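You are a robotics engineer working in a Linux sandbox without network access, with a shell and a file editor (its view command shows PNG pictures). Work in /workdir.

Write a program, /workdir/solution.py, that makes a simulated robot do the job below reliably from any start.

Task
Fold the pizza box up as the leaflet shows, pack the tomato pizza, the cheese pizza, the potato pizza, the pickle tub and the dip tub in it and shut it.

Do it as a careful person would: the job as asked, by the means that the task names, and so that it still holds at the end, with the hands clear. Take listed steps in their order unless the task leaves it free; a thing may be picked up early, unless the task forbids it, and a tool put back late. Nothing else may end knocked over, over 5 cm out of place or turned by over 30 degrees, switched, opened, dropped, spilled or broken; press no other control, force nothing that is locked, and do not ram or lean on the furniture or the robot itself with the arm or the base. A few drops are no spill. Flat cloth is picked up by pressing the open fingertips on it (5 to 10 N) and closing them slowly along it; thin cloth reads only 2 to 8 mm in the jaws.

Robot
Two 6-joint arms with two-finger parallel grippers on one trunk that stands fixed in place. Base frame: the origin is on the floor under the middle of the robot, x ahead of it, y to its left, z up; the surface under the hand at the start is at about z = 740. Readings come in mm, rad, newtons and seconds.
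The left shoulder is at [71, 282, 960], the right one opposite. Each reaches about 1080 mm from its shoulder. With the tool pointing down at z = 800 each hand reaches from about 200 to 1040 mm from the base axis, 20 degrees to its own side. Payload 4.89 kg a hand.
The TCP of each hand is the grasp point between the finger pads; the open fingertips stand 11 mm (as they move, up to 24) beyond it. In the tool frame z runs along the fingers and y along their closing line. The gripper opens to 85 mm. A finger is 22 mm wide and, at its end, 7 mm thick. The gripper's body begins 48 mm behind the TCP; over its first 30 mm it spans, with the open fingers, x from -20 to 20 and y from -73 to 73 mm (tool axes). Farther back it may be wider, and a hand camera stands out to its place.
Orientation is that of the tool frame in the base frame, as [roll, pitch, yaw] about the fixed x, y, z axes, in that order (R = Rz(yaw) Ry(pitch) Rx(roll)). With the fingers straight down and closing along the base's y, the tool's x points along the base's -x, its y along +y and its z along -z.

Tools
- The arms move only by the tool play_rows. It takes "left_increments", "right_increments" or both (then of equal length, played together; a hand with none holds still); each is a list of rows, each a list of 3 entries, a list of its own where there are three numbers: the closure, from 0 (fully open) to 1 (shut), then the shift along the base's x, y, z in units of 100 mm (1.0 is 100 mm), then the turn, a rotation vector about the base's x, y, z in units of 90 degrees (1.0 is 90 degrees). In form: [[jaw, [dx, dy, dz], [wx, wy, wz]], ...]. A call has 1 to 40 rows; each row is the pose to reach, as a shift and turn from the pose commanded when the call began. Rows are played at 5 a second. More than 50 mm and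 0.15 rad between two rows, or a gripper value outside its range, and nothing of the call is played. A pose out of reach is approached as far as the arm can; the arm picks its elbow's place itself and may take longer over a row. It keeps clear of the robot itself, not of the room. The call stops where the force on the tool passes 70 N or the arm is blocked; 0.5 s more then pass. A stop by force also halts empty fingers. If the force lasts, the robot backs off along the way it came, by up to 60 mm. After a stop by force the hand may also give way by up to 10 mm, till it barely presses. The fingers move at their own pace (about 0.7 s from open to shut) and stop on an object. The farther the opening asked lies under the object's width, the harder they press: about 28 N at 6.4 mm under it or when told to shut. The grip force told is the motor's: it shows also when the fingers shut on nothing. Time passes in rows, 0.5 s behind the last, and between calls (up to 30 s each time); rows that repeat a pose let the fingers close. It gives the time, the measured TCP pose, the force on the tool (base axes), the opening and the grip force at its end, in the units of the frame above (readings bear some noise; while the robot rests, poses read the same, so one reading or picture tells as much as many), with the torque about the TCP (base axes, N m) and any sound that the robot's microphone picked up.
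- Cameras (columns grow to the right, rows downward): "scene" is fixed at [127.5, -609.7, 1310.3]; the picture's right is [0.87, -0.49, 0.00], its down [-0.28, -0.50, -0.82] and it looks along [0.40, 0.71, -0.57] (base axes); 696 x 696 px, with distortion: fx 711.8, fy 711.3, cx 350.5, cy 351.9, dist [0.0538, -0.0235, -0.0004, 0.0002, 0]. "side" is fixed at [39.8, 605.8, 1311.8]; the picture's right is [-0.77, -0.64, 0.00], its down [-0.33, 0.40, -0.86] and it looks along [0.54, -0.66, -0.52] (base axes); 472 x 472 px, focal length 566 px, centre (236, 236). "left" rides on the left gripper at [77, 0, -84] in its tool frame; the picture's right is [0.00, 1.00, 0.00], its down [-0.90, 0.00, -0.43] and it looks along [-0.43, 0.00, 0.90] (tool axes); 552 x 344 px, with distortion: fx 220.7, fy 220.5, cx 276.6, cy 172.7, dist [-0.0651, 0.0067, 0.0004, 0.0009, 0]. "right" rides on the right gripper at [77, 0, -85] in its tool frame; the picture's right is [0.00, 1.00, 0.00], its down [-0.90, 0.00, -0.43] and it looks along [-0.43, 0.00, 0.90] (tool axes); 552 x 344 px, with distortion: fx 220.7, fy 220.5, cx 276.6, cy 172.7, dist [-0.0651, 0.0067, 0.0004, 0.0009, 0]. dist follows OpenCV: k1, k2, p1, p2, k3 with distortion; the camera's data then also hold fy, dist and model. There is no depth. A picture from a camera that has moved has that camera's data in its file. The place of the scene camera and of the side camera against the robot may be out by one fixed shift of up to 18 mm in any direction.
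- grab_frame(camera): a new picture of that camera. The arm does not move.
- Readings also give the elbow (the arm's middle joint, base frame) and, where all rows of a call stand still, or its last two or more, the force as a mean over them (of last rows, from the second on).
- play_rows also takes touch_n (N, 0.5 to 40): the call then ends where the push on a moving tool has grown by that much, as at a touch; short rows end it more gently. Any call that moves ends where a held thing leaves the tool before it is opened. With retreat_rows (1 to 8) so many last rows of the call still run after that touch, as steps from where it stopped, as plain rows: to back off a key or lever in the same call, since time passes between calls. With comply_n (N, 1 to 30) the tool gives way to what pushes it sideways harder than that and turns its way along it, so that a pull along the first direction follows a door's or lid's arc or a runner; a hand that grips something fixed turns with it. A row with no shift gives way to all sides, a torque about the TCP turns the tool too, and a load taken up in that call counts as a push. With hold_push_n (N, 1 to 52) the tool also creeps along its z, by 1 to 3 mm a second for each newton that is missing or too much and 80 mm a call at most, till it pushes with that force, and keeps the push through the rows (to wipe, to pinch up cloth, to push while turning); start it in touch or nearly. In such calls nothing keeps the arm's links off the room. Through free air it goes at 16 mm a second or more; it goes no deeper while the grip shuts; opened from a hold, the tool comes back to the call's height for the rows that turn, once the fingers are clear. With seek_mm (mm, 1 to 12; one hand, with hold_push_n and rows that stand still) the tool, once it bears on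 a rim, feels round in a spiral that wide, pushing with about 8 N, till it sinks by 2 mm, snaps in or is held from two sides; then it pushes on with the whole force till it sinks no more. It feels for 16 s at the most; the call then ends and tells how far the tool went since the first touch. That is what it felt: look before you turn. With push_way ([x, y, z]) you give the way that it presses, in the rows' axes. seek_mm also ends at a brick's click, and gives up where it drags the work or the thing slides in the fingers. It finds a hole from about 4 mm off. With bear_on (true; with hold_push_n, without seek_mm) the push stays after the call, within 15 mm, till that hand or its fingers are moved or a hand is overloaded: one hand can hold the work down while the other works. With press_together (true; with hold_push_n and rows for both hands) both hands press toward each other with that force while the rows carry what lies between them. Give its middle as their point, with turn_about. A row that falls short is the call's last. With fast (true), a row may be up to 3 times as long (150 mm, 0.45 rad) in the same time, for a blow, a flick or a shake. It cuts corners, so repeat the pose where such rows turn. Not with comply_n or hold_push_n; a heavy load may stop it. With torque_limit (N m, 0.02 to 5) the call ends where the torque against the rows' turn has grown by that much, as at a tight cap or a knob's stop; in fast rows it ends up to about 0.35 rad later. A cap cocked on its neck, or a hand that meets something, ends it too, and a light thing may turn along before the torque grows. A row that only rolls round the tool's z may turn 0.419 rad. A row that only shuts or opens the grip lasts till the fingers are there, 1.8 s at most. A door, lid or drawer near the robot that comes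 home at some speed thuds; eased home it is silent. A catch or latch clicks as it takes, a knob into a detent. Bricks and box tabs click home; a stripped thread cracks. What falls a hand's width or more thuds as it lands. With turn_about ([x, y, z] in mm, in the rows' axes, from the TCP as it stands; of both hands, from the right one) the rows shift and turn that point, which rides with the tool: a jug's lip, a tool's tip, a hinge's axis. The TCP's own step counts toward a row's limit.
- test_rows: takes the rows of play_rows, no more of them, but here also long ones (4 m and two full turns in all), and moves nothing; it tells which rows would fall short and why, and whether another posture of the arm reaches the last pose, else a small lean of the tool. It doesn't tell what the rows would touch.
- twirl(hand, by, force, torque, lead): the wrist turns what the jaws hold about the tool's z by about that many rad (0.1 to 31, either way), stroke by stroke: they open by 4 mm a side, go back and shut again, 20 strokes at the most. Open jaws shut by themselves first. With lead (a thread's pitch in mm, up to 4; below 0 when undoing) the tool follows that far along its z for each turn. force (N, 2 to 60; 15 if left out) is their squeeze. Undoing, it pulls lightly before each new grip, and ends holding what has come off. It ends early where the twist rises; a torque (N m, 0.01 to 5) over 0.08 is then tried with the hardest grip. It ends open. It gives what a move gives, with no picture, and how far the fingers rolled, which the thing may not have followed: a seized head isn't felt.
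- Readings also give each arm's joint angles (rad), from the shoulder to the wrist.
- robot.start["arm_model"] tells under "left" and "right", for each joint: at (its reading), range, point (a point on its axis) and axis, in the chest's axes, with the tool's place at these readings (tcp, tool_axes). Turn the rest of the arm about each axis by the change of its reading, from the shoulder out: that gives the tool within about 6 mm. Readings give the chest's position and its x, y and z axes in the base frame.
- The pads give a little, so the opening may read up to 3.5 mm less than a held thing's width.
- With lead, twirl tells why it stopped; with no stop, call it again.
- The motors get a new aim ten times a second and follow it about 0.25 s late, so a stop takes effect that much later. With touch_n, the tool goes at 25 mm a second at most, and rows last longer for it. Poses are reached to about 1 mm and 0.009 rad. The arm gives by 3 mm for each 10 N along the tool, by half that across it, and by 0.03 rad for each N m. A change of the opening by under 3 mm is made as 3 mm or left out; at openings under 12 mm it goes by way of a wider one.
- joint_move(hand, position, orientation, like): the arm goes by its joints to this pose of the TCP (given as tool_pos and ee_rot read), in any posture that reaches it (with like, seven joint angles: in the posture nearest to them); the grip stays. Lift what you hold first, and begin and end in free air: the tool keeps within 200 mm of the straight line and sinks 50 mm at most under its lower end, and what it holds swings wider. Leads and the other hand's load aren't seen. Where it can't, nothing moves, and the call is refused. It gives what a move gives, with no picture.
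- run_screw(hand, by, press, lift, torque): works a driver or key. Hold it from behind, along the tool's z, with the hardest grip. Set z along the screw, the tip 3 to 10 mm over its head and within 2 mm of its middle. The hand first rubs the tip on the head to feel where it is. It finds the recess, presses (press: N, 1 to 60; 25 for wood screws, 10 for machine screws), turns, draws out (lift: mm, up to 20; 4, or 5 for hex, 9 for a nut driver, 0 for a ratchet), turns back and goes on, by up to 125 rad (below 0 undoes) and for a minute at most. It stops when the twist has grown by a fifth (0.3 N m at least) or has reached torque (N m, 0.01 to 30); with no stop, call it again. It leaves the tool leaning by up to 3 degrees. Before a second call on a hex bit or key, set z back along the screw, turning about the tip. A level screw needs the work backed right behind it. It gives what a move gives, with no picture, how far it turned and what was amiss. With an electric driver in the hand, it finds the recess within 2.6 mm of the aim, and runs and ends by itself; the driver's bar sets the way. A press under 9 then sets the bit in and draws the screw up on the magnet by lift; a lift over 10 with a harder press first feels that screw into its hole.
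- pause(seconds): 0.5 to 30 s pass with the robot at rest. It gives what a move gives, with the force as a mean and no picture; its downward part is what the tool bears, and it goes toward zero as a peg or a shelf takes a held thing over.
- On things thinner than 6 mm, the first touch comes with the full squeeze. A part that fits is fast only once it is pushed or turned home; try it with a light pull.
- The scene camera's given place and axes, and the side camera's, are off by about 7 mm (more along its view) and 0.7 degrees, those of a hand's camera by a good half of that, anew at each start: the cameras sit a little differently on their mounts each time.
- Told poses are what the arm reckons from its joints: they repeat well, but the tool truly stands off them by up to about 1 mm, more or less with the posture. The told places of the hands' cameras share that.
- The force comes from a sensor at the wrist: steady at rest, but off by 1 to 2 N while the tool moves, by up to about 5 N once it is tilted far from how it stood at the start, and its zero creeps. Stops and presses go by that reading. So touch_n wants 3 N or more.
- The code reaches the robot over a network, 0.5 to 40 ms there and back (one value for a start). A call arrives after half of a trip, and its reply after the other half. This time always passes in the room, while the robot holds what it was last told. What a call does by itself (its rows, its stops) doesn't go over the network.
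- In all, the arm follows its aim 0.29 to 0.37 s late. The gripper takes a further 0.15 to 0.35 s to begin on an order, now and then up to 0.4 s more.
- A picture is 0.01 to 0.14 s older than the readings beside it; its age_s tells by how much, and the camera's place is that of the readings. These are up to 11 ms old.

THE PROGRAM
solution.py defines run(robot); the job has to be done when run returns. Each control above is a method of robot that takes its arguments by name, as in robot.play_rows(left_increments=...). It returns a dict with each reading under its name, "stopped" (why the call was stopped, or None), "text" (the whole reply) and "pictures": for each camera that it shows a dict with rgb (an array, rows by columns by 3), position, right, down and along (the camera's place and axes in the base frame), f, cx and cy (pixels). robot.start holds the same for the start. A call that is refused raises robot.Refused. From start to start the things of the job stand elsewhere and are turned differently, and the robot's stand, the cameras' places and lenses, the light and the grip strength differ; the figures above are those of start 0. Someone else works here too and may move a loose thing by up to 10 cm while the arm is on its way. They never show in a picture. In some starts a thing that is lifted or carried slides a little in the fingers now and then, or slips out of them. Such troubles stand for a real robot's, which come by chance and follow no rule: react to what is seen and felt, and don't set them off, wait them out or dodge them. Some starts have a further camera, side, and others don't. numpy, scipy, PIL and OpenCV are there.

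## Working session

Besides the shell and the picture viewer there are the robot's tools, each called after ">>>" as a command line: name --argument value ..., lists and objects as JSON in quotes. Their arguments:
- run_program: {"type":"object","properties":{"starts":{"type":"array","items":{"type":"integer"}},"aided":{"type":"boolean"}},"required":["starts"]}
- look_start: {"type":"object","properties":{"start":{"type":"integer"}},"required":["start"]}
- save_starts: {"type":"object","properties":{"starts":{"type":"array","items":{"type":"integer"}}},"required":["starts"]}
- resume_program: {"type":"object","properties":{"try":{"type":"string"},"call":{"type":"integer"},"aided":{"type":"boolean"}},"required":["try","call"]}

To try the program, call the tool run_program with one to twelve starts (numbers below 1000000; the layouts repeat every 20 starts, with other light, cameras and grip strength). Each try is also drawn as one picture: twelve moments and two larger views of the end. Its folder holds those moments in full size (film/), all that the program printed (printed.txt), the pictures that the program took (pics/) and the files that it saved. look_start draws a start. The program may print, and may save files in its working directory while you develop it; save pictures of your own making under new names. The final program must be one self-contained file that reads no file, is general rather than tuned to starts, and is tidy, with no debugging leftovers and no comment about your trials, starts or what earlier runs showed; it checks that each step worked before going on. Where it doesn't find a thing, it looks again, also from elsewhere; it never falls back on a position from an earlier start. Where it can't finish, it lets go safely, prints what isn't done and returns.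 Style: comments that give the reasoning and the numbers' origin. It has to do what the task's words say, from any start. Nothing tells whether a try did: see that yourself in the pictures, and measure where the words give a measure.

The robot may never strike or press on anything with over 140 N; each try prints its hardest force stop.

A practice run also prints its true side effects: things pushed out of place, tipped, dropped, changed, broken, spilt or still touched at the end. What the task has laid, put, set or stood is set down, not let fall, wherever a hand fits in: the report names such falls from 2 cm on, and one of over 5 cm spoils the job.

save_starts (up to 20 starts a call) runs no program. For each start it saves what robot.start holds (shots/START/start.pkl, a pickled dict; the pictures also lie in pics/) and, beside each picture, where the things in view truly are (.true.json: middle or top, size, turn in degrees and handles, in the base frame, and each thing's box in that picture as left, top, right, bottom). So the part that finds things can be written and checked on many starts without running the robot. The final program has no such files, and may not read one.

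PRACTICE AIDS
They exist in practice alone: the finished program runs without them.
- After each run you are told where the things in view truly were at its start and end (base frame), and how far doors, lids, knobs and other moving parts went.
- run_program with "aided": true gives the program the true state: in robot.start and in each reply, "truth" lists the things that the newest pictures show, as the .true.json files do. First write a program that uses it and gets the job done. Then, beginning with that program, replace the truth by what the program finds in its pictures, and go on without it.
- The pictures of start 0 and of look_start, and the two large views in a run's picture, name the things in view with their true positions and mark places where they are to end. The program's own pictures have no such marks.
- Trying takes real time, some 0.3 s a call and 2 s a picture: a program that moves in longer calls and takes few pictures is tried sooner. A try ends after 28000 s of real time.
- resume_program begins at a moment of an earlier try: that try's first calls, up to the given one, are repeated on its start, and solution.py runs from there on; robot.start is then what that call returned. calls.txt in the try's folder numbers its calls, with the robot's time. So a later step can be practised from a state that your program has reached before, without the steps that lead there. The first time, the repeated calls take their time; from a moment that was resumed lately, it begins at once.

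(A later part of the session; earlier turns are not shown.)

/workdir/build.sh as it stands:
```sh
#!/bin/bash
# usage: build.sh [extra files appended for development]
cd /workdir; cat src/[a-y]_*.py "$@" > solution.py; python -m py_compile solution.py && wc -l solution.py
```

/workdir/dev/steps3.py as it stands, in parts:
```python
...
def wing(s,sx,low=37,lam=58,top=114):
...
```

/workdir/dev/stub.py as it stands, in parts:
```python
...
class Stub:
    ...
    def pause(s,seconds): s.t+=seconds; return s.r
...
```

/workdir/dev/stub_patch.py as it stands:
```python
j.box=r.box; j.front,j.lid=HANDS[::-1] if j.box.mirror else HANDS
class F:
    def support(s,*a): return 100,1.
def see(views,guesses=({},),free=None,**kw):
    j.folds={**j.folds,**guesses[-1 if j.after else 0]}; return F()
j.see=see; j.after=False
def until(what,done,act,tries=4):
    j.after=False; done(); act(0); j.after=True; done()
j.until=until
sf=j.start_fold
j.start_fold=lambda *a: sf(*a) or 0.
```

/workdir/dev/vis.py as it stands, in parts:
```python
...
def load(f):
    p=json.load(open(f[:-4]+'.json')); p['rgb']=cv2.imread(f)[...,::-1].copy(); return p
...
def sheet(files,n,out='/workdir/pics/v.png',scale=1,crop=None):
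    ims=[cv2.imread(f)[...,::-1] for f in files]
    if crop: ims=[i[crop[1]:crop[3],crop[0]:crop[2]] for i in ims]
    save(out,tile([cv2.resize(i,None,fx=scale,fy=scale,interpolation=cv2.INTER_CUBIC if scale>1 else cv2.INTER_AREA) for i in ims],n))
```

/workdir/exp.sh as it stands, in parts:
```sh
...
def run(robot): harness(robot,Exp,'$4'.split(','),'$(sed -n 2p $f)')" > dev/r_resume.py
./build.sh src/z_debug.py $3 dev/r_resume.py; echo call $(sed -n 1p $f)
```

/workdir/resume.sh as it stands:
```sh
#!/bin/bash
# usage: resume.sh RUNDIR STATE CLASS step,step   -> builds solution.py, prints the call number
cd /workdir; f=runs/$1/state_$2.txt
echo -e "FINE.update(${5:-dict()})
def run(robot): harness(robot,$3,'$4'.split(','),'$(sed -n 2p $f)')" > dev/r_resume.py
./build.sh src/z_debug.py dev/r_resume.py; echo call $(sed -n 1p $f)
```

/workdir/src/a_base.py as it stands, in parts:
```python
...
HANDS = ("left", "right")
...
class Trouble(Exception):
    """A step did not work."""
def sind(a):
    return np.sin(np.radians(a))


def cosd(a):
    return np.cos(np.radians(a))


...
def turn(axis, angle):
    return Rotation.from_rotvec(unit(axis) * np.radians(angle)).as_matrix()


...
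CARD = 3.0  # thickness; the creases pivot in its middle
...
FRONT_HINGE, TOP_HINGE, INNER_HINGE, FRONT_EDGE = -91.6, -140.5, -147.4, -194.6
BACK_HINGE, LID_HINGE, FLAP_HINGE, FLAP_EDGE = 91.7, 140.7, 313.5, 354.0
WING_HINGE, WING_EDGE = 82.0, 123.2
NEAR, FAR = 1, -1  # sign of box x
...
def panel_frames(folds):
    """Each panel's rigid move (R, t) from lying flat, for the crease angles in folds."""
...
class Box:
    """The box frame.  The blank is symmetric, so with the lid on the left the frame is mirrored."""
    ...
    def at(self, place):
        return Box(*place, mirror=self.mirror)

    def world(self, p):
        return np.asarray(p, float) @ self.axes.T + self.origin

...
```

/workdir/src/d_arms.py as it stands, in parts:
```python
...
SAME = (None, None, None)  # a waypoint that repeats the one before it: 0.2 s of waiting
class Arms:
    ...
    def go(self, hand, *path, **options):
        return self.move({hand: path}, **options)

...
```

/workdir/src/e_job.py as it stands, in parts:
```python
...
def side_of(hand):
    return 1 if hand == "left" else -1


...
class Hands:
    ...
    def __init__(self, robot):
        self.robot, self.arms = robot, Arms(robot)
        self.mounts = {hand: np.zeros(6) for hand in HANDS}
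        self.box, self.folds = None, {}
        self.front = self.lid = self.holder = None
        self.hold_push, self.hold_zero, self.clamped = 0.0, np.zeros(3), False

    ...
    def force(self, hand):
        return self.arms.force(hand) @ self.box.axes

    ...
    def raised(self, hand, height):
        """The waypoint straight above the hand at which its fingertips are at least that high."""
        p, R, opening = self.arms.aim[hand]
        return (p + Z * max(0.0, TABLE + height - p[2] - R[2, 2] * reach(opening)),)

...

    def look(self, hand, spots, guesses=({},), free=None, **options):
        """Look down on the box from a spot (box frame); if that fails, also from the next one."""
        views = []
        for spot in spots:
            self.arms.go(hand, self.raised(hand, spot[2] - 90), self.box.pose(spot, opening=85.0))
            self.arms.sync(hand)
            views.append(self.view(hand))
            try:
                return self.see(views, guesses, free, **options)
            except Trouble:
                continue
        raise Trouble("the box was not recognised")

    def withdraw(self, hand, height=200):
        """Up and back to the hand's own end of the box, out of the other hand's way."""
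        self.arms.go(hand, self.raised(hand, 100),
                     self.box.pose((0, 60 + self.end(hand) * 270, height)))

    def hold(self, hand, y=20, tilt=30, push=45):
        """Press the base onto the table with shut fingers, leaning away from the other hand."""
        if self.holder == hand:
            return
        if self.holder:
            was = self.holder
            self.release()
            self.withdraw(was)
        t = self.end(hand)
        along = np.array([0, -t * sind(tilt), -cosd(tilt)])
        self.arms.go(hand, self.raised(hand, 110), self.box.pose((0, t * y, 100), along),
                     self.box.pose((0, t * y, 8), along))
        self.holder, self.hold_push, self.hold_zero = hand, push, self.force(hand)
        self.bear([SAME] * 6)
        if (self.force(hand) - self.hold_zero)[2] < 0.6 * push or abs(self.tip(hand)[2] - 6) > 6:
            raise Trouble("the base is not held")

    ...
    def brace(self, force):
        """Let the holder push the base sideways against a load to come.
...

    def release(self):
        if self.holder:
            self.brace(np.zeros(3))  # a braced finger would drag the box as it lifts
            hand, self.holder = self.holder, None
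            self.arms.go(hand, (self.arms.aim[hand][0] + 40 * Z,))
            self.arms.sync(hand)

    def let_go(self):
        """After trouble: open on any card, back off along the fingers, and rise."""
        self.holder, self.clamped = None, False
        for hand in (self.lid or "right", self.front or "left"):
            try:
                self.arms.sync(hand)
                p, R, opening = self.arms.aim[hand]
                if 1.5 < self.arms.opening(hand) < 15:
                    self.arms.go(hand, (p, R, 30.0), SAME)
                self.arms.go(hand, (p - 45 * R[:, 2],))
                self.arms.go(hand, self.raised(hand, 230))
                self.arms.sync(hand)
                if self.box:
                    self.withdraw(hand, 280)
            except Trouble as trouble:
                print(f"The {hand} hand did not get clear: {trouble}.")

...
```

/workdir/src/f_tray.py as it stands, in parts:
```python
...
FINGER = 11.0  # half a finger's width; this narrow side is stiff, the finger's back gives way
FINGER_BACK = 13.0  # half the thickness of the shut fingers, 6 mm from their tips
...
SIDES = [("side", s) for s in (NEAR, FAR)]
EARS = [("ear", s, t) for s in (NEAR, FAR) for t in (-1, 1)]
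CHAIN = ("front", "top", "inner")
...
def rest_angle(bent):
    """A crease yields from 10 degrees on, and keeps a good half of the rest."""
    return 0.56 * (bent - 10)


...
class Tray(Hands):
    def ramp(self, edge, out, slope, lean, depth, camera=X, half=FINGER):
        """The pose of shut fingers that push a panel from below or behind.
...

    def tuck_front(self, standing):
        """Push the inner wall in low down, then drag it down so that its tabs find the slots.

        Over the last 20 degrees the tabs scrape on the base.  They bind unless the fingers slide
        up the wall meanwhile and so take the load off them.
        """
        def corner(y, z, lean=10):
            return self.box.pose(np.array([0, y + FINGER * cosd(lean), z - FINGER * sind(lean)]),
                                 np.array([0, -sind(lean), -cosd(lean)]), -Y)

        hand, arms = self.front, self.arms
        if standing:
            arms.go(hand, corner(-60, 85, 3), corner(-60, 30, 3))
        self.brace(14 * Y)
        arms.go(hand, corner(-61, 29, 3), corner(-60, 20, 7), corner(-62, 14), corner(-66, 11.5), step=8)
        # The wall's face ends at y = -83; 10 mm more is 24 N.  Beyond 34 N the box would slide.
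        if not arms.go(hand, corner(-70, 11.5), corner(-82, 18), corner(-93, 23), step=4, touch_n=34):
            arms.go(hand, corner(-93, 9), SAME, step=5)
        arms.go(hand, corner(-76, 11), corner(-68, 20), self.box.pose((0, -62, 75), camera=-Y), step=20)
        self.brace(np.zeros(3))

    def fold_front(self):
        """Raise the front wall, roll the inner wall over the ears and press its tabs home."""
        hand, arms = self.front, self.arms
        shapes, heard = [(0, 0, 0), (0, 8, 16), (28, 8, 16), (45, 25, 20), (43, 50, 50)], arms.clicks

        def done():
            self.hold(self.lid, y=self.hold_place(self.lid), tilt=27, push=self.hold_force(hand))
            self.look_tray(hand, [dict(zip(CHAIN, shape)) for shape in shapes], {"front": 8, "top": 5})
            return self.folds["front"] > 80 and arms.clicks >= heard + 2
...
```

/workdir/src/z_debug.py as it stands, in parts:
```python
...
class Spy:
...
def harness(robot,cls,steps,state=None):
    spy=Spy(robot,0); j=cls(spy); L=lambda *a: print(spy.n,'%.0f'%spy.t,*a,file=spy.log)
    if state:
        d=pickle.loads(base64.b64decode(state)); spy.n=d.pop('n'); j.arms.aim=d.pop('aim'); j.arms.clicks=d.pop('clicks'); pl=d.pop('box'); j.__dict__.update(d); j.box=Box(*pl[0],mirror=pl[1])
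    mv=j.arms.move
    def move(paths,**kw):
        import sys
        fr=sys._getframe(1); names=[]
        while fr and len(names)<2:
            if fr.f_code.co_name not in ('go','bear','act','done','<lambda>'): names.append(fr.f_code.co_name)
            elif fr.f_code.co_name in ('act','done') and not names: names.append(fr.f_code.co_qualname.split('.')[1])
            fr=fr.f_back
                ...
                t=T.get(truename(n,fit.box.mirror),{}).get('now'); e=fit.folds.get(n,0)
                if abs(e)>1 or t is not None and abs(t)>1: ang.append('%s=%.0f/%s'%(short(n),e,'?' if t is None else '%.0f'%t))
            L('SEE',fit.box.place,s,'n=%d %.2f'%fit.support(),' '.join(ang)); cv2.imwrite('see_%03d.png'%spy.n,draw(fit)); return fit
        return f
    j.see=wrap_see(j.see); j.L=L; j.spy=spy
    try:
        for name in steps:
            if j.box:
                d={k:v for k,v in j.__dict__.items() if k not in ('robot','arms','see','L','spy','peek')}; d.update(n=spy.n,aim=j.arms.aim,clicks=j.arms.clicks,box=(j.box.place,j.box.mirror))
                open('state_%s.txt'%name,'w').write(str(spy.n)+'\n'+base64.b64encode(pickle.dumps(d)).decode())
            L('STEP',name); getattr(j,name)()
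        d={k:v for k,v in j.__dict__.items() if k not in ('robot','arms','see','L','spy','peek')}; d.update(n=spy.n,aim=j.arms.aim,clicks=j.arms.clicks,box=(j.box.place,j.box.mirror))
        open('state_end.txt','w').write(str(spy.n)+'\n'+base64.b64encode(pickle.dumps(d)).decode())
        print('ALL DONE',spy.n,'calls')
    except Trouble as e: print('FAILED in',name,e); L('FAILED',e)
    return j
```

```bash
cd /workdir && python - <<'E'
import json,glob,numpy as np
for s in range(20):
    T={}
    for f in glob.glob(f'shots/{s}/pics/*.true.json')+glob.glob(f'shots/{s}/*.true.json'):
        d=json.load(open(f)); d=d if isinstance(d,list) else d.get('things',d.get('truth'))
        for t in d: T[t['name']]=t
    b=T['pizza box']; c=np.array(b['centre'][:2]); yaw=b['yaw']%360; a=np.radians(yaw); m=-1 if np.cos(a)>0 else 1
    A=np.array([[np.cos(a)*m,-np.sin(a)],[np.sin(a)*m,np.cos(a)]])
    print(s,c.astype(int),int(yaw),' '.join('%s%s'%(n[:2],tuple(int(v) for v in (np.array(T[n]['centre'][:2])-c)@A)) for n in ('tomato pizza','cheese pizza','potato pizza','pickle tub','dip tub') if n in T).replace(', ',','))
E
```

```text
0 [463  76] 148 to(-176,-151) ch(-190,-55) po(-250,6) pi(-126,-276) di(-276,183)
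1 [446 108] 185 to(-270,-8) ch(-255,98) po(-248,223) pi(-241,-112) di(-242,314)
2 [527 181] 187 to(-222,147) ch(-215,-39) po(-217,258) pi(-189,57) di(-64,441)
3 [550 -67] 174 to(-239,-209) ch(-274,50) po(-175,319) pi(-233,-62) di(-273,219)
4 [573  74] 181 to(-200,44) ch(-211,335) po(-200,-78) pi(-159,-178) di(-188,220)
5 [507  94] 195 to(-204,-34) ch(-210,-133) po(-218,207) pi(-212,121) di(-168,292)
6 [509  21] 190 to(-267,-41) ch(-189,184) po(-187,321) pi(-197,83) di(-27,429)
7 [486 135] 204 to(-221,75) ch(-212,193) po(-133,374) pi(-288,-6) di(-12,457)
8 [503 153] 175 to(-224,1) ch(-179,107) po(-213,220) pi(-217,-145) di(-228,324)
9 [501 154] 171 to(-226,-157) ch(-290,165) po(-204,-53) pi(-228,24) di(-229,380)
10 [441  62] 163 to(-191,-169) ch(-221,-80) po(-296,50) pi(-244,-302) di(-212,184)
11 [424 160] 7 to(-269,-61) ch(-204,-160) po(-143,-247) pi(-301,30) di(-179,-392)
12 [580  45] 167 to(-239,-78) ch(-226,7) po(-259,89) pi(-191,-158) di(-206,245)
13 [459 -48] 159 to(-186,-178) ch(-260,-67) po(-262,27) pi(-148,-275) di(-206,136)
14 [473  56] 167 to(-213,-104) ch(-261,17) po(-212,114) pi(-132,-210) di(-204,224)
15 [532 122] 159 to(-191,-50) ch(-244,132) po(-336,257) pi(-172,-169) di(-333,146)
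16 [473   3] 175 to(-265,-137) ch(-308,-8) po(-287,99) pi(-300,-237) di(-322,227)
17 [539 -31] 151 to(-143,-201) ch(-203,-112) po(-240,-14) pi(-37,-265) di(-239,178)
18 [425  13] 188 to(-230,8) ch(-371,-151) po(-216,148) pi(-263,-116) di(-209,236)
19 [526  68] 188 to(-221,-73) ch(-270,34) po(-255,128) pi(-251,-191) di(-177,284)
```

```bash
cd /workdir && python - <<'E'
import re
p='src/f_tray.py'; s=open(p).read()
a=s.index('    def tuck_front'); b=s.index('    def fold_front')
s=s[:a]+'''    def tuck_front(self, standing):
        """Push the inner wall in low down, then drag it down so that its tabs find the slots.

        Over the last 20 degrees the tabs scrape on the base.  Pushed in one go they bind; in
        steps of 2 mm they slide under 20 N.  At 28 N the whole box would slide.
        """
        def corner(y, z, lean=10):
            return self.box.pose(np.array([0, y + FINGER * cosd(lean), z - FINGER * sind(lean)]),
                                 np.array([0, -sind(lean), -cosd(lean)]), -Y)

        hand, arms = self.front, self.arms
        if standing:
            arms.go(hand, corner(-60, 85, 3), corner(-60, 30, 3))
        self.brace(14 * Y)
        arms.go(hand, corner(-61, 29, 3), corner(-60, 20, 7), corner(-62, 14), corner(-66, 12.5), step=8)
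        y, waited = -66, 0
        while y > -102 and waited < 2:
            push = self.force(hand)[1]
            waited = waited + 1 if push > 22.5 else 0
            y -= 0 if waited else 2 if push > 5 else 4
            arms.go(hand, corner(y, 12.5))
        arms.go(hand, corner(y, 6.5), SAME, SAME, step=3)
        arms.go(hand, corner(y + 7, 8), corner(y + 16, 12), corner(-66, 22),
                self.box.pose((0, -62, 75), camera=-Y), step=20)
        self.brace(np.zeros(3))

'''+s[b:]
open(p,'w').write(s)
p='src/e_job.py'; s=open(p).read()
s=s.replace('''    def look(self, hand, spots, guesses=({},), free=None, **options):''','''    def look(self, hand, spots, guesses=({},), free=None, camera=X, **options):''')
s=s.replace('''self.arms.go(hand, self.raised(hand, spot[2] - 90), self.box.pose(spot, opening=85.0))''','''self.arms.go(hand, self.raised(hand, spot[2] - 90), self.box.pose(spot, camera=camera, opening=85.0))''')
s=s.replace('''        if self.holder:
            was = self.holder
            self.release()
            self.withdraw(was)
''','''        was = self.holder
        self.release()
        if was:
            self.withdraw(was)
''')
s=s.replace('''    def release(self):
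        if self.holder:''','''    def release(self):
        if self.clamped:
            self.clamped = False
            self.arms.go(self.front, (None, None, 32.0), SAME, SAME, self.raised(self.front, 75))
        if self.holder:''')
s=s.replace('''                self.arms.go(hand, self.raised(hand, 230))
''','''                # Fingers that a force stop has halted stay limp till they are opened.
                self.arms.go(hand, self.raised(hand, 230), (None, None, 40.0))
''')
open(p,'w').write(s)
E
cat > src/g_lid.py <<'E'

# ------------------------------------------------------------------ leaflet steps 6 and 7: the lid

BACK_PIVOT = np.array([0, BACK_HINGE, CARD / 2])
LID_LENGTH = FLAP_HINGE - BACK_HINGE  # back wall and lid, which stay in line till the box is shut
WINGS = [("wing", s) for s in (NEAR, FAR)]
DOUBLE_WALL = -88.2  # the middle of the locked front wall, which is 10 mm thick


def slope_axes(slope):
    """For a panel that rises by `slope` toward box y: the way along it, and its inner normal."""
    return np.array([0, cosd(slope), sind(slope)]), np.array([0, -sind(slope), cosd(slope)])


class Lid(Tray):
    def lid_slope(self):
        """The slope of the line from the back wall's crease to the flap's."""
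        R, t = panel_frames(self.folds)["lid"]
        end = R @ (FLAP_HINGE * Y + Z * CARD / 2) + t - BACK_PIVOT
        return np.degrees(np.arctan2(end[2], end[1]))

    def look_lid(self, hand, guesses=({},), free=None):
        """From above the lid's end, both wings stand out against the table."""
        bent = {name: 8 for name in [*WINGS, "flap"] if self.folds.get(name)}
        free = {"back": 10, "lid": 3, **bent, **(free or {})}
        if hand == self.front:
            return self.look(hand, [(-10, -40, 250), (20, -90, 300)], guesses, free)
        loose = (4, 1, 0.3) if self.clamped else (20, 20, 8)
        return self.look(hand, [(0, 205, 270), (0, 150, 320)], guesses, free, camera=Y, loose=loose)

    def clamp(self, height=20):
        """Grip the front wall.  The jaws also pull the box straight, to where it is thought to be."""
        if self.clamped:
            return
        hand, arms = self.front, self.arms
        if self.holder != self.lid:
            self.release()
            self.look_lid(hand)

        def pose(z, opening):
            return self.box.pose((0, DOUBLE_WALL, z), asked=opening)

        opening = 45.0 if height < 25 else 30.0  # with the food in, there is less room
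        arms.go(hand, self.raised(hand, 100), pose(100, opening), pose(62, opening))
        if arms.go(hand, pose(height, opening), step=5, touch_n=10):
            raise Trouble("a finger met something at the front wall")
        arms.go(hand, pose(height, 0.0), SAME, SAME)
        if not 7 < arms.opening(hand) < 14:
            raise Trouble("the front wall is not in the jaws")
        self.release()
        self.clamped = True

    def raise_lid(self):
        """Tilt the box so that a finger gets under the flap, and bend the back wall up.

        The lid's weight then lets it sink back to about 35 degrees.
        """
        hand, arms = self.lid, self.arms

        def done():
            self.clamp()
            self.look_lid(hand, [{"back": a} for a in (0, 18, 35)])
            return self.lid_slope() > 24

        def under(slope, off=0.0):
            lean = np.interp(slope, [19, 60], [35, 15])
            edge = BACK_PIVOT + (FLAP_EDGE - BACK_HINGE) * slope_axes(slope)[0] + off * Y
            return self.ramp(edge, Y, slope, lean, 30, half=FINGER_BACK + 1)

        def tilted(angle):
            R, foot = turn(X, angle), np.array([0, FRONT_HINGE - CARD / 2, 0])
            return self.box.pose(foot + R @ (np.array([0, DOUBLE_WALL, 20]) - foot) + Z * angle / 8, R @ -Z)

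        def act(attempt):
            start = max(self.lid_slope() - 2, 17)
            arms.go(hand, self.box.pose((0, 330, 220)), under(start + 2, 45))
            if self.lid_slope() < 19:
                arms.go(self.front, *[tilted(a) for a in (3, 6, 9, 12)])
            arms.go(hand, under(start), step=15)
            arms.move({self.front: [tilted(0)], hand: [under(start + 3)]}, swing=3)
            arms.go(hand, *[under(a) for a in np.linspace(start + 11, 100 + 5 * attempt, 10)], *[SAME] * 10)
            arms.go(hand, *[under(a) for a in range(92, 35, -8)], under(34, 40))

        self.until("raise the lid", done, act)

    def roll_wing(self, s):
        """Grip the wing by its outer end, along its crease, and roll it in by 114 degrees."""
        hand, arms, low, high = self.lid, self.arms, self.lid_slope(), 58

        def pose(angle, opening, out=0.0, slope=high):
            along, normal = slope_axes(slope)
            tip = (BACK_PIVOT + s * (WING_HINGE + 30 * cosd(angle)) * X + 30 * sind(angle) * normal
                   + (188 + out) * along)
            along, normal = slope_axes(high)
            return self.box.pose(tip, -along, cosd(angle) * X + s * sind(angle) * normal, asked=opening)

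        start, rest = max(self.folds.get(("wing", s), 0), 0), rest_angle(114) + 4
        arms.go(hand, pose(start, 80.0, 100, low + 6))
        arms.go(hand, pose(start, 80.0, 75, low), pose(start, 80.0, 0, low), step=35)
        arms.go(hand, pose(start, 70.0, 0, (low + high) / 2), pose(start, 50.0), pose(start, 0.0), SAME, SAME)
        if not 1 < arms.opening(hand) < 5:
            raise Trouble("the wing is not in the jaws")
        arms.go(hand, *[pose(a, 0.0) for a in np.linspace(start, 114, 16)[1:]], *[SAME] * 10,
                *[pose(a, 0.0) for a in np.linspace(114, rest, 8)[1:]])
        arms.go(hand, pose(rest, 25.0), SAME, pose(rest, 25.0, 0, low + 5), pose(rest, 25.0, 70, low + 5))

    def crimp_wing(self, s, seconds):
        """Squeeze the wing flat onto the lid, one finger behind the lid and one outside the wing."""
        hand, arms, low, high, inset = self.lid, self.arms, self.lid_slope() - 2, 55, 22

        def pose(line, opening, x=-inset, slope=high, tool=high, depth=192, asked=None):
            """The jaws' closing line stands at `line` to the lid; the rear pad bears `x` from the crease."""
            along, normal = slope_axes(slope)
            ahead, up = slope_axes(tool)
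            closing, across = s * cosd(line) * X + sind(line) * up, s * sind(line) * X - cosd(line) * up
            tip = (BACK_PIVOT + s * (WING_HINGE + x) * X + depth * along - CARD / 2 * normal
                   + closing * opening / 2 + FINGER * across)
            return self.box.pose(tip, -ahead, s * across, opening, asked)

        def span(angle):
            """From the rear pad to the spot on the wing, 33 mm from its crease, that the other pad pushes."""
            return np.array([inset + 33 * cosd(angle) + CARD / 2 * sind(angle),
                             33 * sind(angle) + CARD / 2 * (1 - cosd(angle))])

        def squeeze(angle):
            # The push bends the lid sideways by up to 3 mm; the fingers lag by about 5 degrees.
            x, z = span(angle)
            return pose(np.degrees(np.arctan2(z, x)), np.hypot(x, z),
                        -inset - np.interp(angle, [68, 95, 110, 140], [0, 3, 3, 2]),
                        asked=np.hypot(*span(angle + 5)))

        arms.go(hand, pose(35, 66, 0, low + 8, 45, 285))
        arms.go(hand, pose(35, 66, 0, low - 3, 45, 250), pose(35, 66, -5, low - 3, 45), step=35)
        arms.go(hand, pose(35, 64, -inset, low, 45), pose(36, 60, -inset, (low + high) / 2, 50),
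                pose(38, 54), step=20)
        for angles in ((62, 70, 78, 86, 93), (100, 108, 116), (124, 132, 140)):
            arms.go(hand, *map(squeeze, angles))
        arms.go(hand, pose(90, 18, -inset - 8), pose(90, 6, -inset - 8, asked=0.0), SAME, SAME)
        if not 4 < arms.opening(hand) < 12:
            raise Trouble("wing and lid are not in the jaws")
        arms.pause(seconds)
        arms.go(hand, pose(90, 40, -25), pose(75, 55), pose(55, 60), pose(45, 66),
                pose(45, 70, -15, low, 45), pose(45, 70, -5, low, 45, 290), step=25)

    def fold_wings(self):
        """The wings must rest a little past upright, so that they slip in between the side walls."""
        def measure(name, angles):
            self.look_lid(self.lid, [{name: a} for a in angles], {name: 12})
            return self.folds[name]

        def rolled(name):
            self.clamp()
            return measure(name, (0, 30, 60)) > 45

        def crimped(name):
            # The squeeze twists the box harder than the jaws on the front wall can hold it.
            self.hold(self.front, y=-10, tilt=10)
            return measure(name, (60, 80, 97)) > 89

        for name in WINGS:
            self.until("crease a wing", lambda: rolled(name), lambda _: self.roll_wing(name[1]))
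        for name in WINGS:
            self.until("fold a wing in", lambda: crimped(name),
                       lambda attempt: self.crimp_wing(name[1], 0.5 + 3 * attempt))

    def fold_flap(self):
        """Grip the flap by its edge and roll it in by 112 degrees; it then rests at 55."""
        hand, arms = self.lid, self.arms

        def done():
            self.clamp()
            self.look_lid(hand, [{"flap": a} for a in (0, 28, 55)], {"flap": 12})
            return self.folds["flap"] > 42

        def pose(slope, angle, opening, out=0.0, lead=0.0):
            tip = BACK_PIVOT + LID_LENGTH * slope_axes(slope)[0] + (19 + out) * slope_axes(slope + angle)[0]
            return self.box.pose(tip, -slope_axes(slope + angle + lead)[0], asked=opening)

        def act(_):
            low, start, rest = self.lid_slope(), max(self.folds["flap"], 0), rest_angle(112)
            arms.go(hand, pose(low + 10, start, 80.0, 75, 15))
            arms.go(hand, pose(low, start, 80.0, 55, 15), pose(low, start, 80.0, 0, 15), step=35)
            arms.go(hand, pose(low, start, 0.0, 0, 15), SAME, SAME)
            if not 1 < arms.opening(hand) < 6:
                raise Trouble("the flap is not in the jaws")
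            arms.go(hand, *[pose(low + u * (29 - low), start + u * (112 - start), 0.0)
                            for u in np.linspace(0.2, 1, 12)], *[SAME] * 10,
                    *[pose(29 + u * (low - 29), 112 + u * (rest - 112), 0.0) for u in np.linspace(0, 1, 7)[1:]])
            arms.go(hand, pose(low, rest, 40.0), SAME, SAME, pose(low, rest, 40.0, 60))

        self.until("fold the flap", done, act)
E
cat >> dev/stub_patch.py <<'E'
import inspect
_op=j.arms.opening
def op(h):
    f=sys._getframe(1); n=f.f_code.co_qualname
    return 9.8 if 'clamp' in n else 2.7 if 'roll_wing' in n or 'fold_flap' in n else 6 if 'crimp' in n else _op(h)
j.arms.opening=op
if 'lid' in sys.argv[2] or 'wings' in sys.argv[2]:
    r.touch=False; j.folds={n:90 for n in [*CHAIN,*SIDES,*EARS]}
    if len(sys.argv[2].split(','))>0:
        j.arms.move({h:[j.box.pose((0,60+j.end(h)*270,250))] for h in HANDS}); r.worst={}
E
python dev/stub.py Lid raise_lid,fold_wings,fold_flap $(seq 0 19)
```

```text
0 t=143 err -326.99@fold_flap.act:1121 limit 0.0@crimp_wing:1067 wristx 28.71@crimp_wing:1077 axis 134.09@crimp_wing:1068
1 t=143 
2 t=142 
3 t=142 
4 t=142 
5 t=143 
6 t=143 
7 t=143 
8 t=142 limit 0.2@crimp_wing:1068 axis 215.63@look:549
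9 t=143 limit 0.12@crimp_wing:1068 wristx 211.75@crimp_wing:1068 axis 189.22@look:549
10 t=143 err -86.57@crimp_wing:1068 limit 0.0@crimp_wing:1068 wristx 110.25@roll_wing:1034 axis 133.96@roll_wing:1034
11 t=143 limit 0.19@roll_wing:1034 wristx 215.84@roll_wing:1038 axis 157.15@roll_wing:1038
12 t=142 limit 0.21@crimp_wing:1068 axis 215.5@crimp_wing:1068
13 t=143 err -364.83@roll_wing:1038 limit 0.0@crimp_wing:1067 wristx 149.5@crimp_wing:1077 axis 134.02@crimp_wing:1069
14 t=143 err -20.74@crimp_wing:1068 limit 0.0@crimp_wing:1068 wristx 170.3@roll_wing:1034 axis 141.76@crimp_wing:1068
15 t=142 err -9.51@crimp_wing:1068 limit 0.0@crimp_wing:1068 wristx 151.36@look:549 axis 152.76@look:549
16 t=143 limit 0.14@crimp_wing:1068 axis 186.76@roll_wing:1034
17 t=143 err -83.67@crimp_wing:1068 limit 0.0@crimp_wing:1068 wristx 140.51@roll_wing:1034 axis 133.95@crimp_wing:1077
18 t=143 axis 226.34@roll_wing:1035
19 t=142 
```

```bash
cd /workdir && cat > src/i_close.py <<'E'

# ------------------------------------------------------------------ leaflet step 8: shutting it

BACK_WALL = LID_HINGE - BACK_HINGE


def lid_end(slope):
    """The flap's crease.  The back wall turns first; once it is upright, the lid goes on alone."""
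    return (BACK_PIVOT + BACK_WALL * slope_axes(min(slope, 90))[0]
            + (FLAP_HINGE - LID_HINGE) * slope_axes(slope)[0])


class Closing(Packing):
    def swing_lid(self):
        """Push the lid over till it is 28 degrees short of shut; the wings are then inside."""
        hand, arms = self.lid, self.arms

        def behind(slope, off=0.0):
            return self.ramp(lid_end(slope) + off * Y, Y, slope, np.interp(slope, [36, 70, 125, 150], [35, 20, 20, 30]),
                             np.interp(slope, [70, 90], [30, 61]), camera=Y)

        start = self.lid_slope() - 2
        entry = behind(start, 28)
        arms.go(hand, self.raised(hand, 260), (entry[0] + 130 * Z, entry[1], 0.0))
        arms.go(hand, (entry[0] + 40 * Z,), entry, *map(behind, np.linspace(start, 90, 9)),
                *map(behind, (96, 102, 108, 114, 120)), step=30)
        # From here on the lid presses the box down more than along, and the other hand must give way.
        self.release()
        arms.go(self.front, self.box.pose((0, -170, 80)), self.box.pose((0, -200, 150), camera=-Y), step=30)
        arms.go(hand, *map(behind, np.linspace(120, 152, 7)[1:]))

    def tuck_flap(self):
        """Steer the flap in behind the front wall, while the other hand keeps the box from sliding."""
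        hand, stop, arms = self.front, self.lid, self.arms

        def on_flap(gape, bend, lean, off=0.0):
            along, normal = slope_axes(180 - gape + bend)
            up, ahead = slope_axes(90 + lean)
            return self.box.pose(lid_end(180 - gape) + 19 * along - (CARD / 2 + off) * normal + FINGER * ahead,
                                 -up, -Y)

        def at_back(y, z):
            return self.box.pose((0, y + FINGER, z), camera=Y)

        def on_top(z):
            return self.box.pose((0, -62, z), camera=-Y)

        arms.go(hand, on_flap(28, 55, 15, 30), on_flap(28, 55, 15, 8), on_flap(27, 63, 15), step=20)
        arms.go(stop, (arms.aim[stop][0] + self.box.axes @ [0, 20, 15],), at_back(120, 90), at_back(120, 25), step=30)
        arms.go(stop, at_back(BACK_HINGE + CARD / 2, 25), step=6)
        arms.go(hand, *[on_flap(*step) for step in (
            (25.5, 72, 14), (24, 81, 12), (22, 90, 10), (20, 98, 8), (18, 104, 7), (17, 108, 6))], step=8)
        arms.go(hand, *[on_flap(gape, 92 + gape, 6) for gape in (14, 11, 8.5)], step=5)
        here = arms.aim[hand][0]
        arms.go(hand, (here + self.box.axes @ [0, -10, 0],), (here + self.box.axes @ [0, -25, 5],), step=5)
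        arms.go(hand, (here + self.box.axes @ [0, -25, 45],), on_top(100), on_top(80), step=25)
        arms.go(hand, on_top(50), *[SAME] * 15, step=6)
        arms.go(hand, on_top(130))
        arms.go(stop, at_back(110, 25), at_back(120, 130), step=15)

    def shut(self):
        self.clamp(30)
        self.swing_lid()
        self.tuck_flap()
E
cat > src/h_pack.py <<'E'

class Packing(Lid):
    pass
E
cat >> dev/stub_patch.py <<'E'
if 'shut' in sys.argv[2]:
    r.touch=False; j.folds={**{n:90 for n in [*CHAIN,*SIDES,*EARS]},'back':33}
    j.arms.move({h:[j.box.pose((0,60+j.end(h)*270,250))] for h in HANDS}); r.worst={}
E
python dev/stub.py Closing shut $(seq 0 19); echo; python dev/stub.py Closing raise_lid $(seq 0 19)
```

```text
0 t=45 err -82.3@swing_lid:1154 limit 0.0@swing_lid:1154 wristx 122.49@swing_lid:1153 axis 141.83@swing_lid:1154
1 t=44 
2 t=44 
3 t=43 
4 t=44 
5 t=44 
6 t=44 
7 t=45 
8 t=44 
9 t=44 
10 t=44 limit 0.06@swing_lid:1154 wristx 196.01@swing_lid:1153 axis 171.33@swing_lid:1153
11 t=45 axis 224.24@swing_lid:1153
12 t=44 
13 t=45 limit 0.08@swing_lid:1154 wristx 204.22@swing_lid:1153 axis 155.78@swing_lid:1153
14 t=44 limit 0.22@swing_lid:1154 axis 216.51@swing_lid:1153
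15 t=44 limit 0.24@swing_lid:1154
16 t=44 
17 t=44 limit 0.08@swing_lid:1154 wristx 221.99@swing_lid:1153 axis 175.82@swing_lid:1153
18 t=44 
19 t=44 

0 t=31 err -140.15@raise_lid.act:1014 limit 0.0@raise_lid.act:1011 wristx 101.31@raise_lid.act:1014 axis 134.43@raise_lid.act:1011
1 t=30 
2 t=30 
3 t=30 
4 t=30 
5 t=30 
6 t=30 
7 t=31 
8 t=30 
9 t=30 
10 t=30 err -6.67@raise_lid.act:1014 limit 0.0@raise_lid.act:1011 wristx 212.68@raise_lid.act:1011 axis 159.99@raise_lid.act:1011
11 t=31 
12 t=30 
13 t=31 limit 0.03@raise_lid.act:1014 wristx 227.74@raise_lid.act:1011 axis 168.51@look:549
14 t=30 limit 0.16@raise_lid.act:1014 axis 214.61@raise_lid.act:1011
15 t=30 limit 0.1@raise_lid.act:1011 axis 202.22@raise_lid.act:1011
16 t=30 
17 t=30 limit 0.01@raise_lid.act:1011 wristx 224.63@raise_lid.act:1011 axis 164.63@raise_lid.act:1011
18 t=31 
19 t=30 
```

```bash
cd /workdir && python - <<'E'
p='src/g_lid.py'; s=open(p).read()
s=s.replace('''        self.release()
        self.clamped = True
''','''        self.release()
        self.clamped, self.clamp_height = True, height

    def held_at(self, box, tilt=0.0):
        """The pose of the clamping hand that puts the box there, tilted up about its front edge."""
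        R, foot = turn(X, tilt), np.array([0, FRONT_HINGE - CARD / 2, 0])
        return box.pose(foot + R @ ([0, DOUBLE_WALL, self.clamp_height] - foot) + Z * tilt / 8, R @ -Z)

    def swivel(self, box, tilt=0.0):
        """Slide and turn the clamped box to that place."""
        change = box.place - self.box.place
        if np.abs(change).max() > 3:
            self.arms.go(self.front, *[self.held_at(box.at(self.box.place + u * change), tilt)
                                       for u in np.linspace(0.1, 1, 10)])
            self.box = box

    def roomy_place(self, least):
        """Where to have the box for working on the lid.

        The lid hand leans far out over the lid's end.  Its wrist, about over (50, 430), must stay
        `least` mm ahead of the robot or the arm folds up.  If need be the box is turned by up to
        25 degrees, then pushed away by up to 25 mm: so it stays within the blank's outline.
        """
        for effort in range(51):
            box = self.home.at(self.home.place + [max(effort - 25, 0), 0, -side_of(self.lid) * min(effort, 25)])
            if box.world((50, 430, 0))[0] > least:
                break
        return box
''')
a=s.index('    def raise_lid'); b=s.index('    def roll_wing')
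s=s[:a]+'''    def raise_lid(self):
        """Tilt the box so that a finger gets under the flap, and bend the back wall up.

        The lid's weight then lets it sink back to about 35 degrees.
        """
        hand, arms, tried = self.lid, self.arms, False
        self.home = self.box

        def done():
            self.clamp()
            if tried:
                self.look_lid(hand, [{"back": a} for a in (0, 18, 35)])
            return self.lid_slope() > 24

        def under(slope, off=0.0):
            lean = np.interp(slope, [19, 60], [35, 15])
            edge = BACK_PIVOT + (FLAP_EDGE - BACK_HINGE) * slope_axes(slope)[0] + off * Y
            return self.ramp(edge, Y, slope, lean, 30, half=FINGER_BACK + 1)

        def act(attempt):
            nonlocal tried
            tried, start = True, max(self.lid_slope() - 2, 17)
            tilt = 12 if self.lid_slope() < 19 else 0
            self.withdraw(hand, 240)
            arms.go(self.front, *[self.held_at(self.box, tilt * u) for u in (0.25, 0.5, 0.75, 1)])
            self.swivel(self.roomy_place(410), tilt)
            entry = under(start + 2, 45)
            arms.go(hand, (entry[0] + 110 * Z, entry[1]), entry)
            arms.go(hand, under(start), step=15)
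            arms.move({self.front: [self.held_at(self.box)], hand: [under(start + 3)]}, swing=3)
            arms.go(hand, *[under(a) for a in np.linspace(start + 11, 100 + 5 * attempt, 10)], *[SAME] * 10)
            arms.go(hand, *[under(a) for a in range(92, 35, -8)], under(34, 40))

        self.until("raise the lid", done, act)

'''+s[b:]
s=s.replace('''        self.until("fold the flap", done, act)
''','''        self.until("fold the flap", done, act)
        self.withdraw(hand, 280)
        self.swivel(self.home)  # back where the lid was clear of the food
''')
open(p,'w').write(s)
p='src/i_close.py'; s=open(p).read()
s=s.replace('''        self.clamp(30)
''','''        self.clamp(30)
        self.swivel(self.roomy_place(350))
''')
open(p,'w').write(s)
p='src/e_job.py'; s=open(p).read()
s=s.replace('''        self.box, self.folds = None, {}
''','''        self.box, self.home, self.folds = None, None, {}
''').replace('''self.hold_push, self.hold_zero, self.clamped = 0.0, np.zeros(3), False''','''self.hold_push, self.hold_zero = 0.0, np.zeros(3)
        self.clamped, self.clamp_height = False, 0.0''')
open(p,'w').write(s)
p='src/z_debug.py'; s=open(p).read()
s=s.replace("pl=d.pop('box');","pl=d.pop('box'); hm=d.pop('home',None); j.home=Box(*hm,mirror=pl[1]) if hm is not None else None;").replace("box=(j.box.place,j.box.mirror))","box=(j.box.place,j.box.mirror),home=j.home.place if j.home else None)")
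open(p,'w').write(s)
E
python dev/stub.py Closing raise_lid,fold_wings,fold_flap,shut $(seq 0 19)
```

```text
0 t=186 limit 0.11@crimp_wing:1097 wristx 192.97@withdraw:561 axis 181.61@crimp_wing:1097
1 t=178 
2 t=178 
3 t=177 
4 t=177 
5 t=178 
6 t=178 
7 t=178 
8 t=177 limit 0.2@crimp_wing:1097 axis 215.63@look:550
9 t=183 limit 0.2@crimp_wing:1097 axis 214.17@look:550
10 t=186 limit 0.21@crimp_wing:1097 axis 212.46@roll_wing:1062
11 t=186 axis 214.7@roll_wing:1067
12 t=178 limit 0.21@crimp_wing:1097 axis 215.5@crimp_wing:1097
13 t=186 axis 204.66@withdraw:561
14 t=186 limit 0.2@crimp_wing:1097 axis 212.24@roll_wing:1062
15 t=182 limit 0.18@crimp_wing:1097 axis 207.52@look:550
16 t=183 limit 0.22@crimp_wing:1097 axis 212.43@roll_wing:1063
17 t=186 limit 0.2@crimp_wing:1097 axis 211.14@roll_wing:1062
18 t=178 axis 226.34@roll_wing:1064
19 t=178 
```

```bash
cd /workdir && ./resume.sh 054_start6 end Closing raise_lid,fold_wings,fold_flap
```

```text
1315 solution.py
call 178
```

>>> resume_program --try "054_start6" --call 178 --aided true

```text
start 6: the program ran to its end; ended at 431 s after 94 calls; force stops 0; side effects: pz box front is still touched; pz box inner is still touched; picture: runs/058_start6/film.png
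truly, at the start (base frame, mm): pizza box middle [509.0, 21.0, 741.0], turned -170.0 degrees; tomato pizza middle [765.0, 108.0, 750.0], turned 124.0 degrees; pizza box inside top [510.0, 20.0, 743.0], turned -170.0 degrees; cheese pizza middle [728.0, -128.0, 750.0], turned 83.0 degrees; potato pizza middle [749.0, -263.0, 750.0], turned 123.0 degrees; pickle tub middle [718.0, -27.0, 750.0], turned 129.0 degrees; dip tub middle [611.0, -397.0, 750.0], turned 17.0 degrees; pizza box lid flap middle [566.0, -308.0, 741.0], turned to 0.0 degrees (shut 90.0, open 0.0); pizza box front wall middle [490.0, 136.0, 741.0], turned to -0.0 degrees (shut 90.0, open 0.0); pizza box left front ear middle [599.0, 156.0, 741.0], turned to -0.0 degrees (shut 90.0, open 0.0); small croquette middle [520.0, -515.0, 759.0], turned -90.0 degrees; pizza box wall top middle [485.0, 164.0, 741.0], turned to -0.0 degrees (shut 90.0, open 0.0); pizza box inner wall middle [480.0, 191.0, 741.0], turned to 0.0 degrees (shut 90.0, open 0.0); pizza box left side middle [619.0, 40.0, 741.0], turned to 0.0 degrees (shut 90.0, open 0.0); pizza box lid middle [548.0, -203.0, 741.0], turned to 0.0 degrees (shut 90.0, open 0.0); chicken bite middle [442.0, -510.0, 758.0], turned -90.0 degrees
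truly, at the end (base frame, mm): pizza box middle [509.0, 22.0, 742.0], turned -170.0 degrees; tomato pizza middle [765.0, 108.0, 750.0], turned 124.0 degrees; pizza box inside top [509.0, 21.0, 743.0], turned -170.0 degrees; cheese pizza middle [728.0, -128.0, 750.0], turned 83.0 degrees; potato pizza middle [749.0, -263.0, 750.0], turned 123.0 degrees; pickle tub middle [718.0, -27.0, 750.0], turned 129.0 degrees; dip tub middle [611.0, -397.0, 750.0], turned 17.0 degrees; pizza box wall top middle [493.0, 109.0, 791.0], turned to 87.7 degrees (shut 90.0, open 0.0); pizza box inner wall middle [494.0, 106.0, 767.0], turned to 92.8 degrees (shut 90.0, open 0.0); pizza box front wall middle [492.0, 113.0, 766.0], turned to 89.6 degrees (shut 90.0, open 0.0); pizza box right front ear middle [437.0, 99.0, 766.0], turned to 89.6 degrees (shut 90.0, open 0.0); pizza box left front ear middle [549.0, 120.0, 766.0], turned to 89.6 degrees (shut 90.0, open 0.0); pizza box right side middle [424.0, 7.0, 766.0], turned to 89.9 degrees (shut 90.0, open 0.0); pizza box left side middle [594.0, 38.0, 766.0], turned to 89.8 degrees (shut 90.0, open 0.0); pizza box lid flap middle [559.0, -251.0, 882.0], turned to 57.2 degrees (shut 90.0, open 0.0); pizza box right back ear middle [467.0, -77.0, 766.0], turned to 85.7 degrees (shut 90.0, open 0.0)
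truly, parts that move: pizza box lid flap turns from 90 (shut) to 0 (open) degrees: 0 at the start, -1.3 to 57.2 on the way, 57.2 at the end; pizza box front wall turns from 90 (shut) to 0 (open) degrees: -0 at the start, -0 to 90.6 on the way, 89.6 at the end; pizza box left front ear turns from 90 (shut) to 0 (open) degrees: -0 at the start, -0 to 90.5 on the way, 89.6 at the end; pizza box wall top turns from 90 (shut) to 0 (open) degrees: -0 at the start, -0 to 97.5 on the way, 87.7 at the end; pizza box inner wall turns from 90 (shut) to 0 (open) degrees: 0 at the start, 0 to 106.7 on the way, 92.8 at the end; pizza box left side turns from 90 (shut) to 0 (open) degrees: 0 at the start, 0 to 90 on the way, 89.8 at the end; pizza box lid turns from 90 (shut) to 0 (open) degrees: 0 at the start, -0.2 to 12.4 on the way, 1.2 at the end; pizza box right front ear turns from 90 (shut) to 0 (open) degrees: 86.2 at the start, 86.2 to 90.2 on the way, 89.6 at the end
While trying to crease a wing: the wing is not in the jaws.
ALL DONE 272 calls
```

```bash
cd /workdir; cat > lg.sh <<'E'
#!/bin/bash
# lg.sh RUN FROMPATTERN NLINES [exclude]: compact log
sed -n "/$2/,\$p" /workdir/runs/$1/log.txt | grep -v "${4:-ZZZ}" | head -${3:-30} | sed -E 's/ e[NF][bf]=[-0-9/?]*//g; s/ s[NF]=[-0-9/?]*//g; s/ (front|top|inner)=90[-0-9/?]*//g; s/w0.0\/[0-9.]*//; s/([0-9])\.[0-9]?([] ])/\1\2/g; s/  */ /g; s/\[ /[/g; s/ \]/]/g' | cut -c1-170
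E
grep SEE runs/058_start6/log.txt | sed -E 's/ e[NF][bf]=[-0-9/?]*//g; s/ s[NF]=[-0-9/?]*//g; s/ (front|top|inner)=90[-0-9/?]*//g; s/  */ /g'; ./lg.sh 058_start6 STEP 100 "look\|SEE\|withdraw\|let_go"
```

```text
191 257 SEE [508. 20.5 190.4] err [-0. 0.5 0.4] n=214 0.99 back=33/? flap=0/1
193 258 SEE [508. 20.3 190.5] err [-0. 0.3 0.5] n=215 0.99 back=33/? flap=0/1
205 280 SEE [507. 22.2 190.6] err [-1. 1.2 0.6] n=153 0.94 back=32/? lid=2/1 flap=0/1 wN=-3/?
210 290 SEE [508.1 22.1 190.7] err [ 0.1 0.1 -0.3] n=225 0.98 back=32/? flap=0/1 wN=1/?
217 312 SEE [508.5 22.1 190.9] err [ 0.5 0.1 -0.1] n=210 0.97 back=33/? flap=0/-1 wN=53/?
219 314 SEE [508.3 22. 190.8] err [ 0.3 -0. -0.2] n=213 0.99 back=33/? flap=0/-1 wN=55/? wF=1/?
226 334 SEE [507.9 21.9 190.8] err [-0.1 -0.1 -0.2] n=209 0.97 back=34/? lid=-1/? flap=0/-1 wN=54/? wF=57/?
231 343 SEE [508.9 20.1 190.8] err [-0.1 -1.9 -0.2] n=186 0.97 back=35/33 lid=-1/? wN=58/? wF=58/?
242 365 SEE [511.1 19.4 191.7] err [ 0.1 -1.6 -0.3] n=184 0.95 back=35/34 wN=93/? wF=58/?
244 367 SEE [511.4 18.8 191.7] err [ 0.4 -2.2 -0.3] n=184 0.96 back=35/34 wN=92/? wF=58/?
255 391 SEE [510.8 17.7 190.1] err [ 0.8 -2.3 0.1] n=184 0.97 back=34/34 wN=92/? wF=91/?
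259 396 SEE [507.7 22.6 190.2] err [-1.3 1.6 0.2] n=162 0.98 back=34/? flap=0/1 wN=92/96 wF=92/94
264 405 SEE [509. 22.6 190.3] err [ 0. -0.4 0.3] n=211 0.98 back=32/? lid=2/? flap=-2/1 wN=92/? wF=90/?
271 427 SEE [508.7 23. 190.4] err [-0.3 1. 0.4] n=233 0.90 back=30/? lid=3/? flap=57/57 wN=92/? wF=89/?
178 229 STEP raise_lid
179 231 clamp l [0 -87 64] F[-1 1 0] w45.2/0 hold [0 -2 49] 
180 233 clamp l [0 -88 22] F[-0 1 0] w45.2/0 hold [1 -1 49] 
181 235 clamp l [0 -88 19] F[0 -1 0] w9.8/25 hold [1 -1 49] 
182 236 release r [2 32 21] F[-0 0 -1] 
184 241 raise_lid l [0 -91 21] F[-0 0 -0] w9.8/24 
185 243 raise_lid r [-0 379 52] F[-1 0 0] 
186 244 raise_lid r [-1 337 44] F[-1 2 -0] 
187 246 raise_lid l [0 -87 19] F[-1 -0 0] w9.8/25 r [-0 333 57] F[-0 1 -1] 
188 250 raise_lid r [-0 66 226] F[-0 0 0] 
189 253 raise_lid r [-0 348 113] F[-0 -0 -0] 
191 257 STEP fold_wings
194 263 roll_wing r [112 320 194] F[-1 0 -0] w79.2/0 
195 265 roll_wing r [112 254 115] F[-0 0 -0] w79.2/0 
196 267 roll_wing r [111 191 162] F[-1 1 -0] 
206 282 clamp l [-0 -87 64] F[-0 1 0] w45.2/0 
207 284 clamp l [0 -87 22] F[-0 0 1] w45.2/0 
208 287 clamp l [0 -87 20] F[-0 0 1] w9.8/24 
211 294 roll_wing r [112 322 189] F[-1 0 -0] w79.2/0 
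212 296 roll_wing r [111 256 112] F[-1 1 0] w79.2/0 
213 298 roll_wing r [112 191 161] F[-1 1 -0] w2.7/20 
214 305 roll_wing r [95 169 175] F[-2 1 -0] w2.7/19 
215 308 roll_wing r [96 281 179] F[-1 -0 -0] w25.0/0 
220 318 roll_wing r [-111 320 192] F[-0 0 -0] w79.2/0 
221 320 roll_wing r [-111 254 113] F[-0 1 -0] w79.2/0 
222 323 roll_wing r [-111 190 161] F[-1 0 -1] w3.1/19 
223 330 roll_wing r [-95 168 175] F[-1 1 -1] w2.7/20 
224 332 roll_wing r [-95 278 181] F[-1 0 -1] w25.0/0 
227 337 release l [0 -88 76] F[-0 0 0] w32.4/0 
228 339 hold l [-0 10 8] F[-0 0 0] 
229 341 hold l [-0 10 2] F[8 -6 43] 
232 347 crimp_wing r [115 304 190] F[-1 -0 -1] w65.5/0 hold [7 -5 42] 
233 348 crimp_wing r [110 253 99] F[-0 1 0] w65.5/0 hold [6 -4 41] 
234 350 crimp_wing r [87 196 162] F[-0 1 -0] w54.2/0 hold [5 -4 41] 
235 352 crimp_wing r [78 194 164] F[2 1 -0] w39.4/1 hold [5 -4 41] 
236 354 crimp_wing r [73 192 165] F[3 1 -0] w31.2/0 hold [3 -4 43] 
237 356 crimp_wing r [68 192 165] F[2 0 0] w21.8/2 hold [3 -3 43] 
238 358 crimp_wing r [63 201 159] F[1 1 0] w6.2/15 hold [2 -3 43] 
240 363 crimp_wing r [109 326 165] F[-0 0 -0] w69.8/0 hold [2 -3 43] 
245 372 crimp_wing r [-114 301 195] F[-1 0 -0] w67.9/0 hold [1 -2 42] 
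246 374 crimp_wing r [-110 251 103] F[-1 0 0] w67.5/0 hold [1 -2 42] 
247 375 crimp_wing r [-87 197 162] F[-2 1 -0] w54.2/0 hold [5 0 42] 
248 377 crimp_wing r [-77 193 164] F[-4 1 -1] w39.4/0 hold [5 -0 43] 
249 378 crimp_wing r [-73 192 165] F[-6 0 -2] w29.6/0 hold [5 -0 42] 
250 380 crimp_wing r [-69 192 166] F[-5 1 -0] w22.6/2 hold [5 -0 42] 
251 382 crimp_wing r [-63 201 159] F[-3 1 -0] w6.6/13 hold [5 -0 42] 
253 386 crimp_wing r [-109 323 170] F[-1 0 0] w69.0/0 hold [4 -0 42] 
255 391 STEP fold_flap
256 393 brace l [0 8 2] F[0 0 45] 
257 394 release l [3 5 22] F[-0 0 0] 
260 398 clamp l [0 -88 63] F[-0 0 0] w45.6/0 
261 401 clamp l [0 -88 22] F[-0 0 0] w45.6/0 
262 403 clamp l [0 -88 19] F[-0 0 0] w9.8/24 
265 410 fold_flap r [0 326 228] F[-2 -0 -0] w80.3/0 
266 411 fold_flap r [-0 300 142] F[-1 0 -0] w80.3/0 
267 414 fold_flap r [-0 292 134] F[-1 -0 -0] w3.1/20 
268 421 fold_flap r [0 276 142] F[-0 0 0] w3.1/20 
269 423 fold_flap r [0 276 203] F[0 -0 -0] w40.2/0 
```

```bash
cd /workdir && sed -n '/^194 /,/^198 /p' runs/058_start6/log.txt | cut -c1-140;  sed -n '/^211 /,/^213 /p' runs/058_start6/log.txt | cut -c1-140; ls runs/058_start6/pics | head -20 | tr '\n' ' '; ls runs/058_start6/film; python - <<'E'
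import sys; exec(open('/workdir/dev/vis.py').read())
sheet(['/workdir/runs/058_start6/see_%03d.png'%k for k in (193,217,255,259)],2)
E
```

```text
194 263   roll_wing r [112.4 320.2 194.8] F[-1.2  0.1 -0.8] w79.2/0.3  
195 265   roll_wing r [112.1 254.7 115.5] F[-0.6  0.3 -0.2] w79.2/0.0  
196 267   roll_wing r [111.7 191.7 162. ] F[-1.5  1.1 -0.4] w0.0/19.5  
197 268   let_go r [112.4 215.3 200.4] F[-1.1  0.8 -0.5] w0.0/19.4  
198 270   let_go r [112.  216.1 231.1] F[-0.6  0.4 -0.9] w40.2/0.0  
211 294   roll_wing r [112.1 322.7 189.7] F[-1.4  0.1 -0.1] w79.2/0.0  
212 296   roll_wing r [111.8 256.1 112.5] F[-1.1  1.4  0. ] w79.2/0.0  
213 298   roll_wing r [112.  191.1 161.5] F[-1.4  1.5 -0.7] w2.7/20.0  
208_left.json 208_left.png 223_right.json 223_right.png 225_right.json 225_right.png 238_left.json 238_left.png 244_right.json 244_right.png 252_right.json 252_right.png 255_right.json 255_right.png 263_right.json 263_right.png 268_right.json 268_right.png 280_right.json 280_right.png 00_160s.png
01_181s.png
02_191s.png
03_213s.png
04_238s.png
05_253s.png
06_282s.png
07_298s.png
08_332s.png
09_372s.png
10_393s.png
11_431s.png
```

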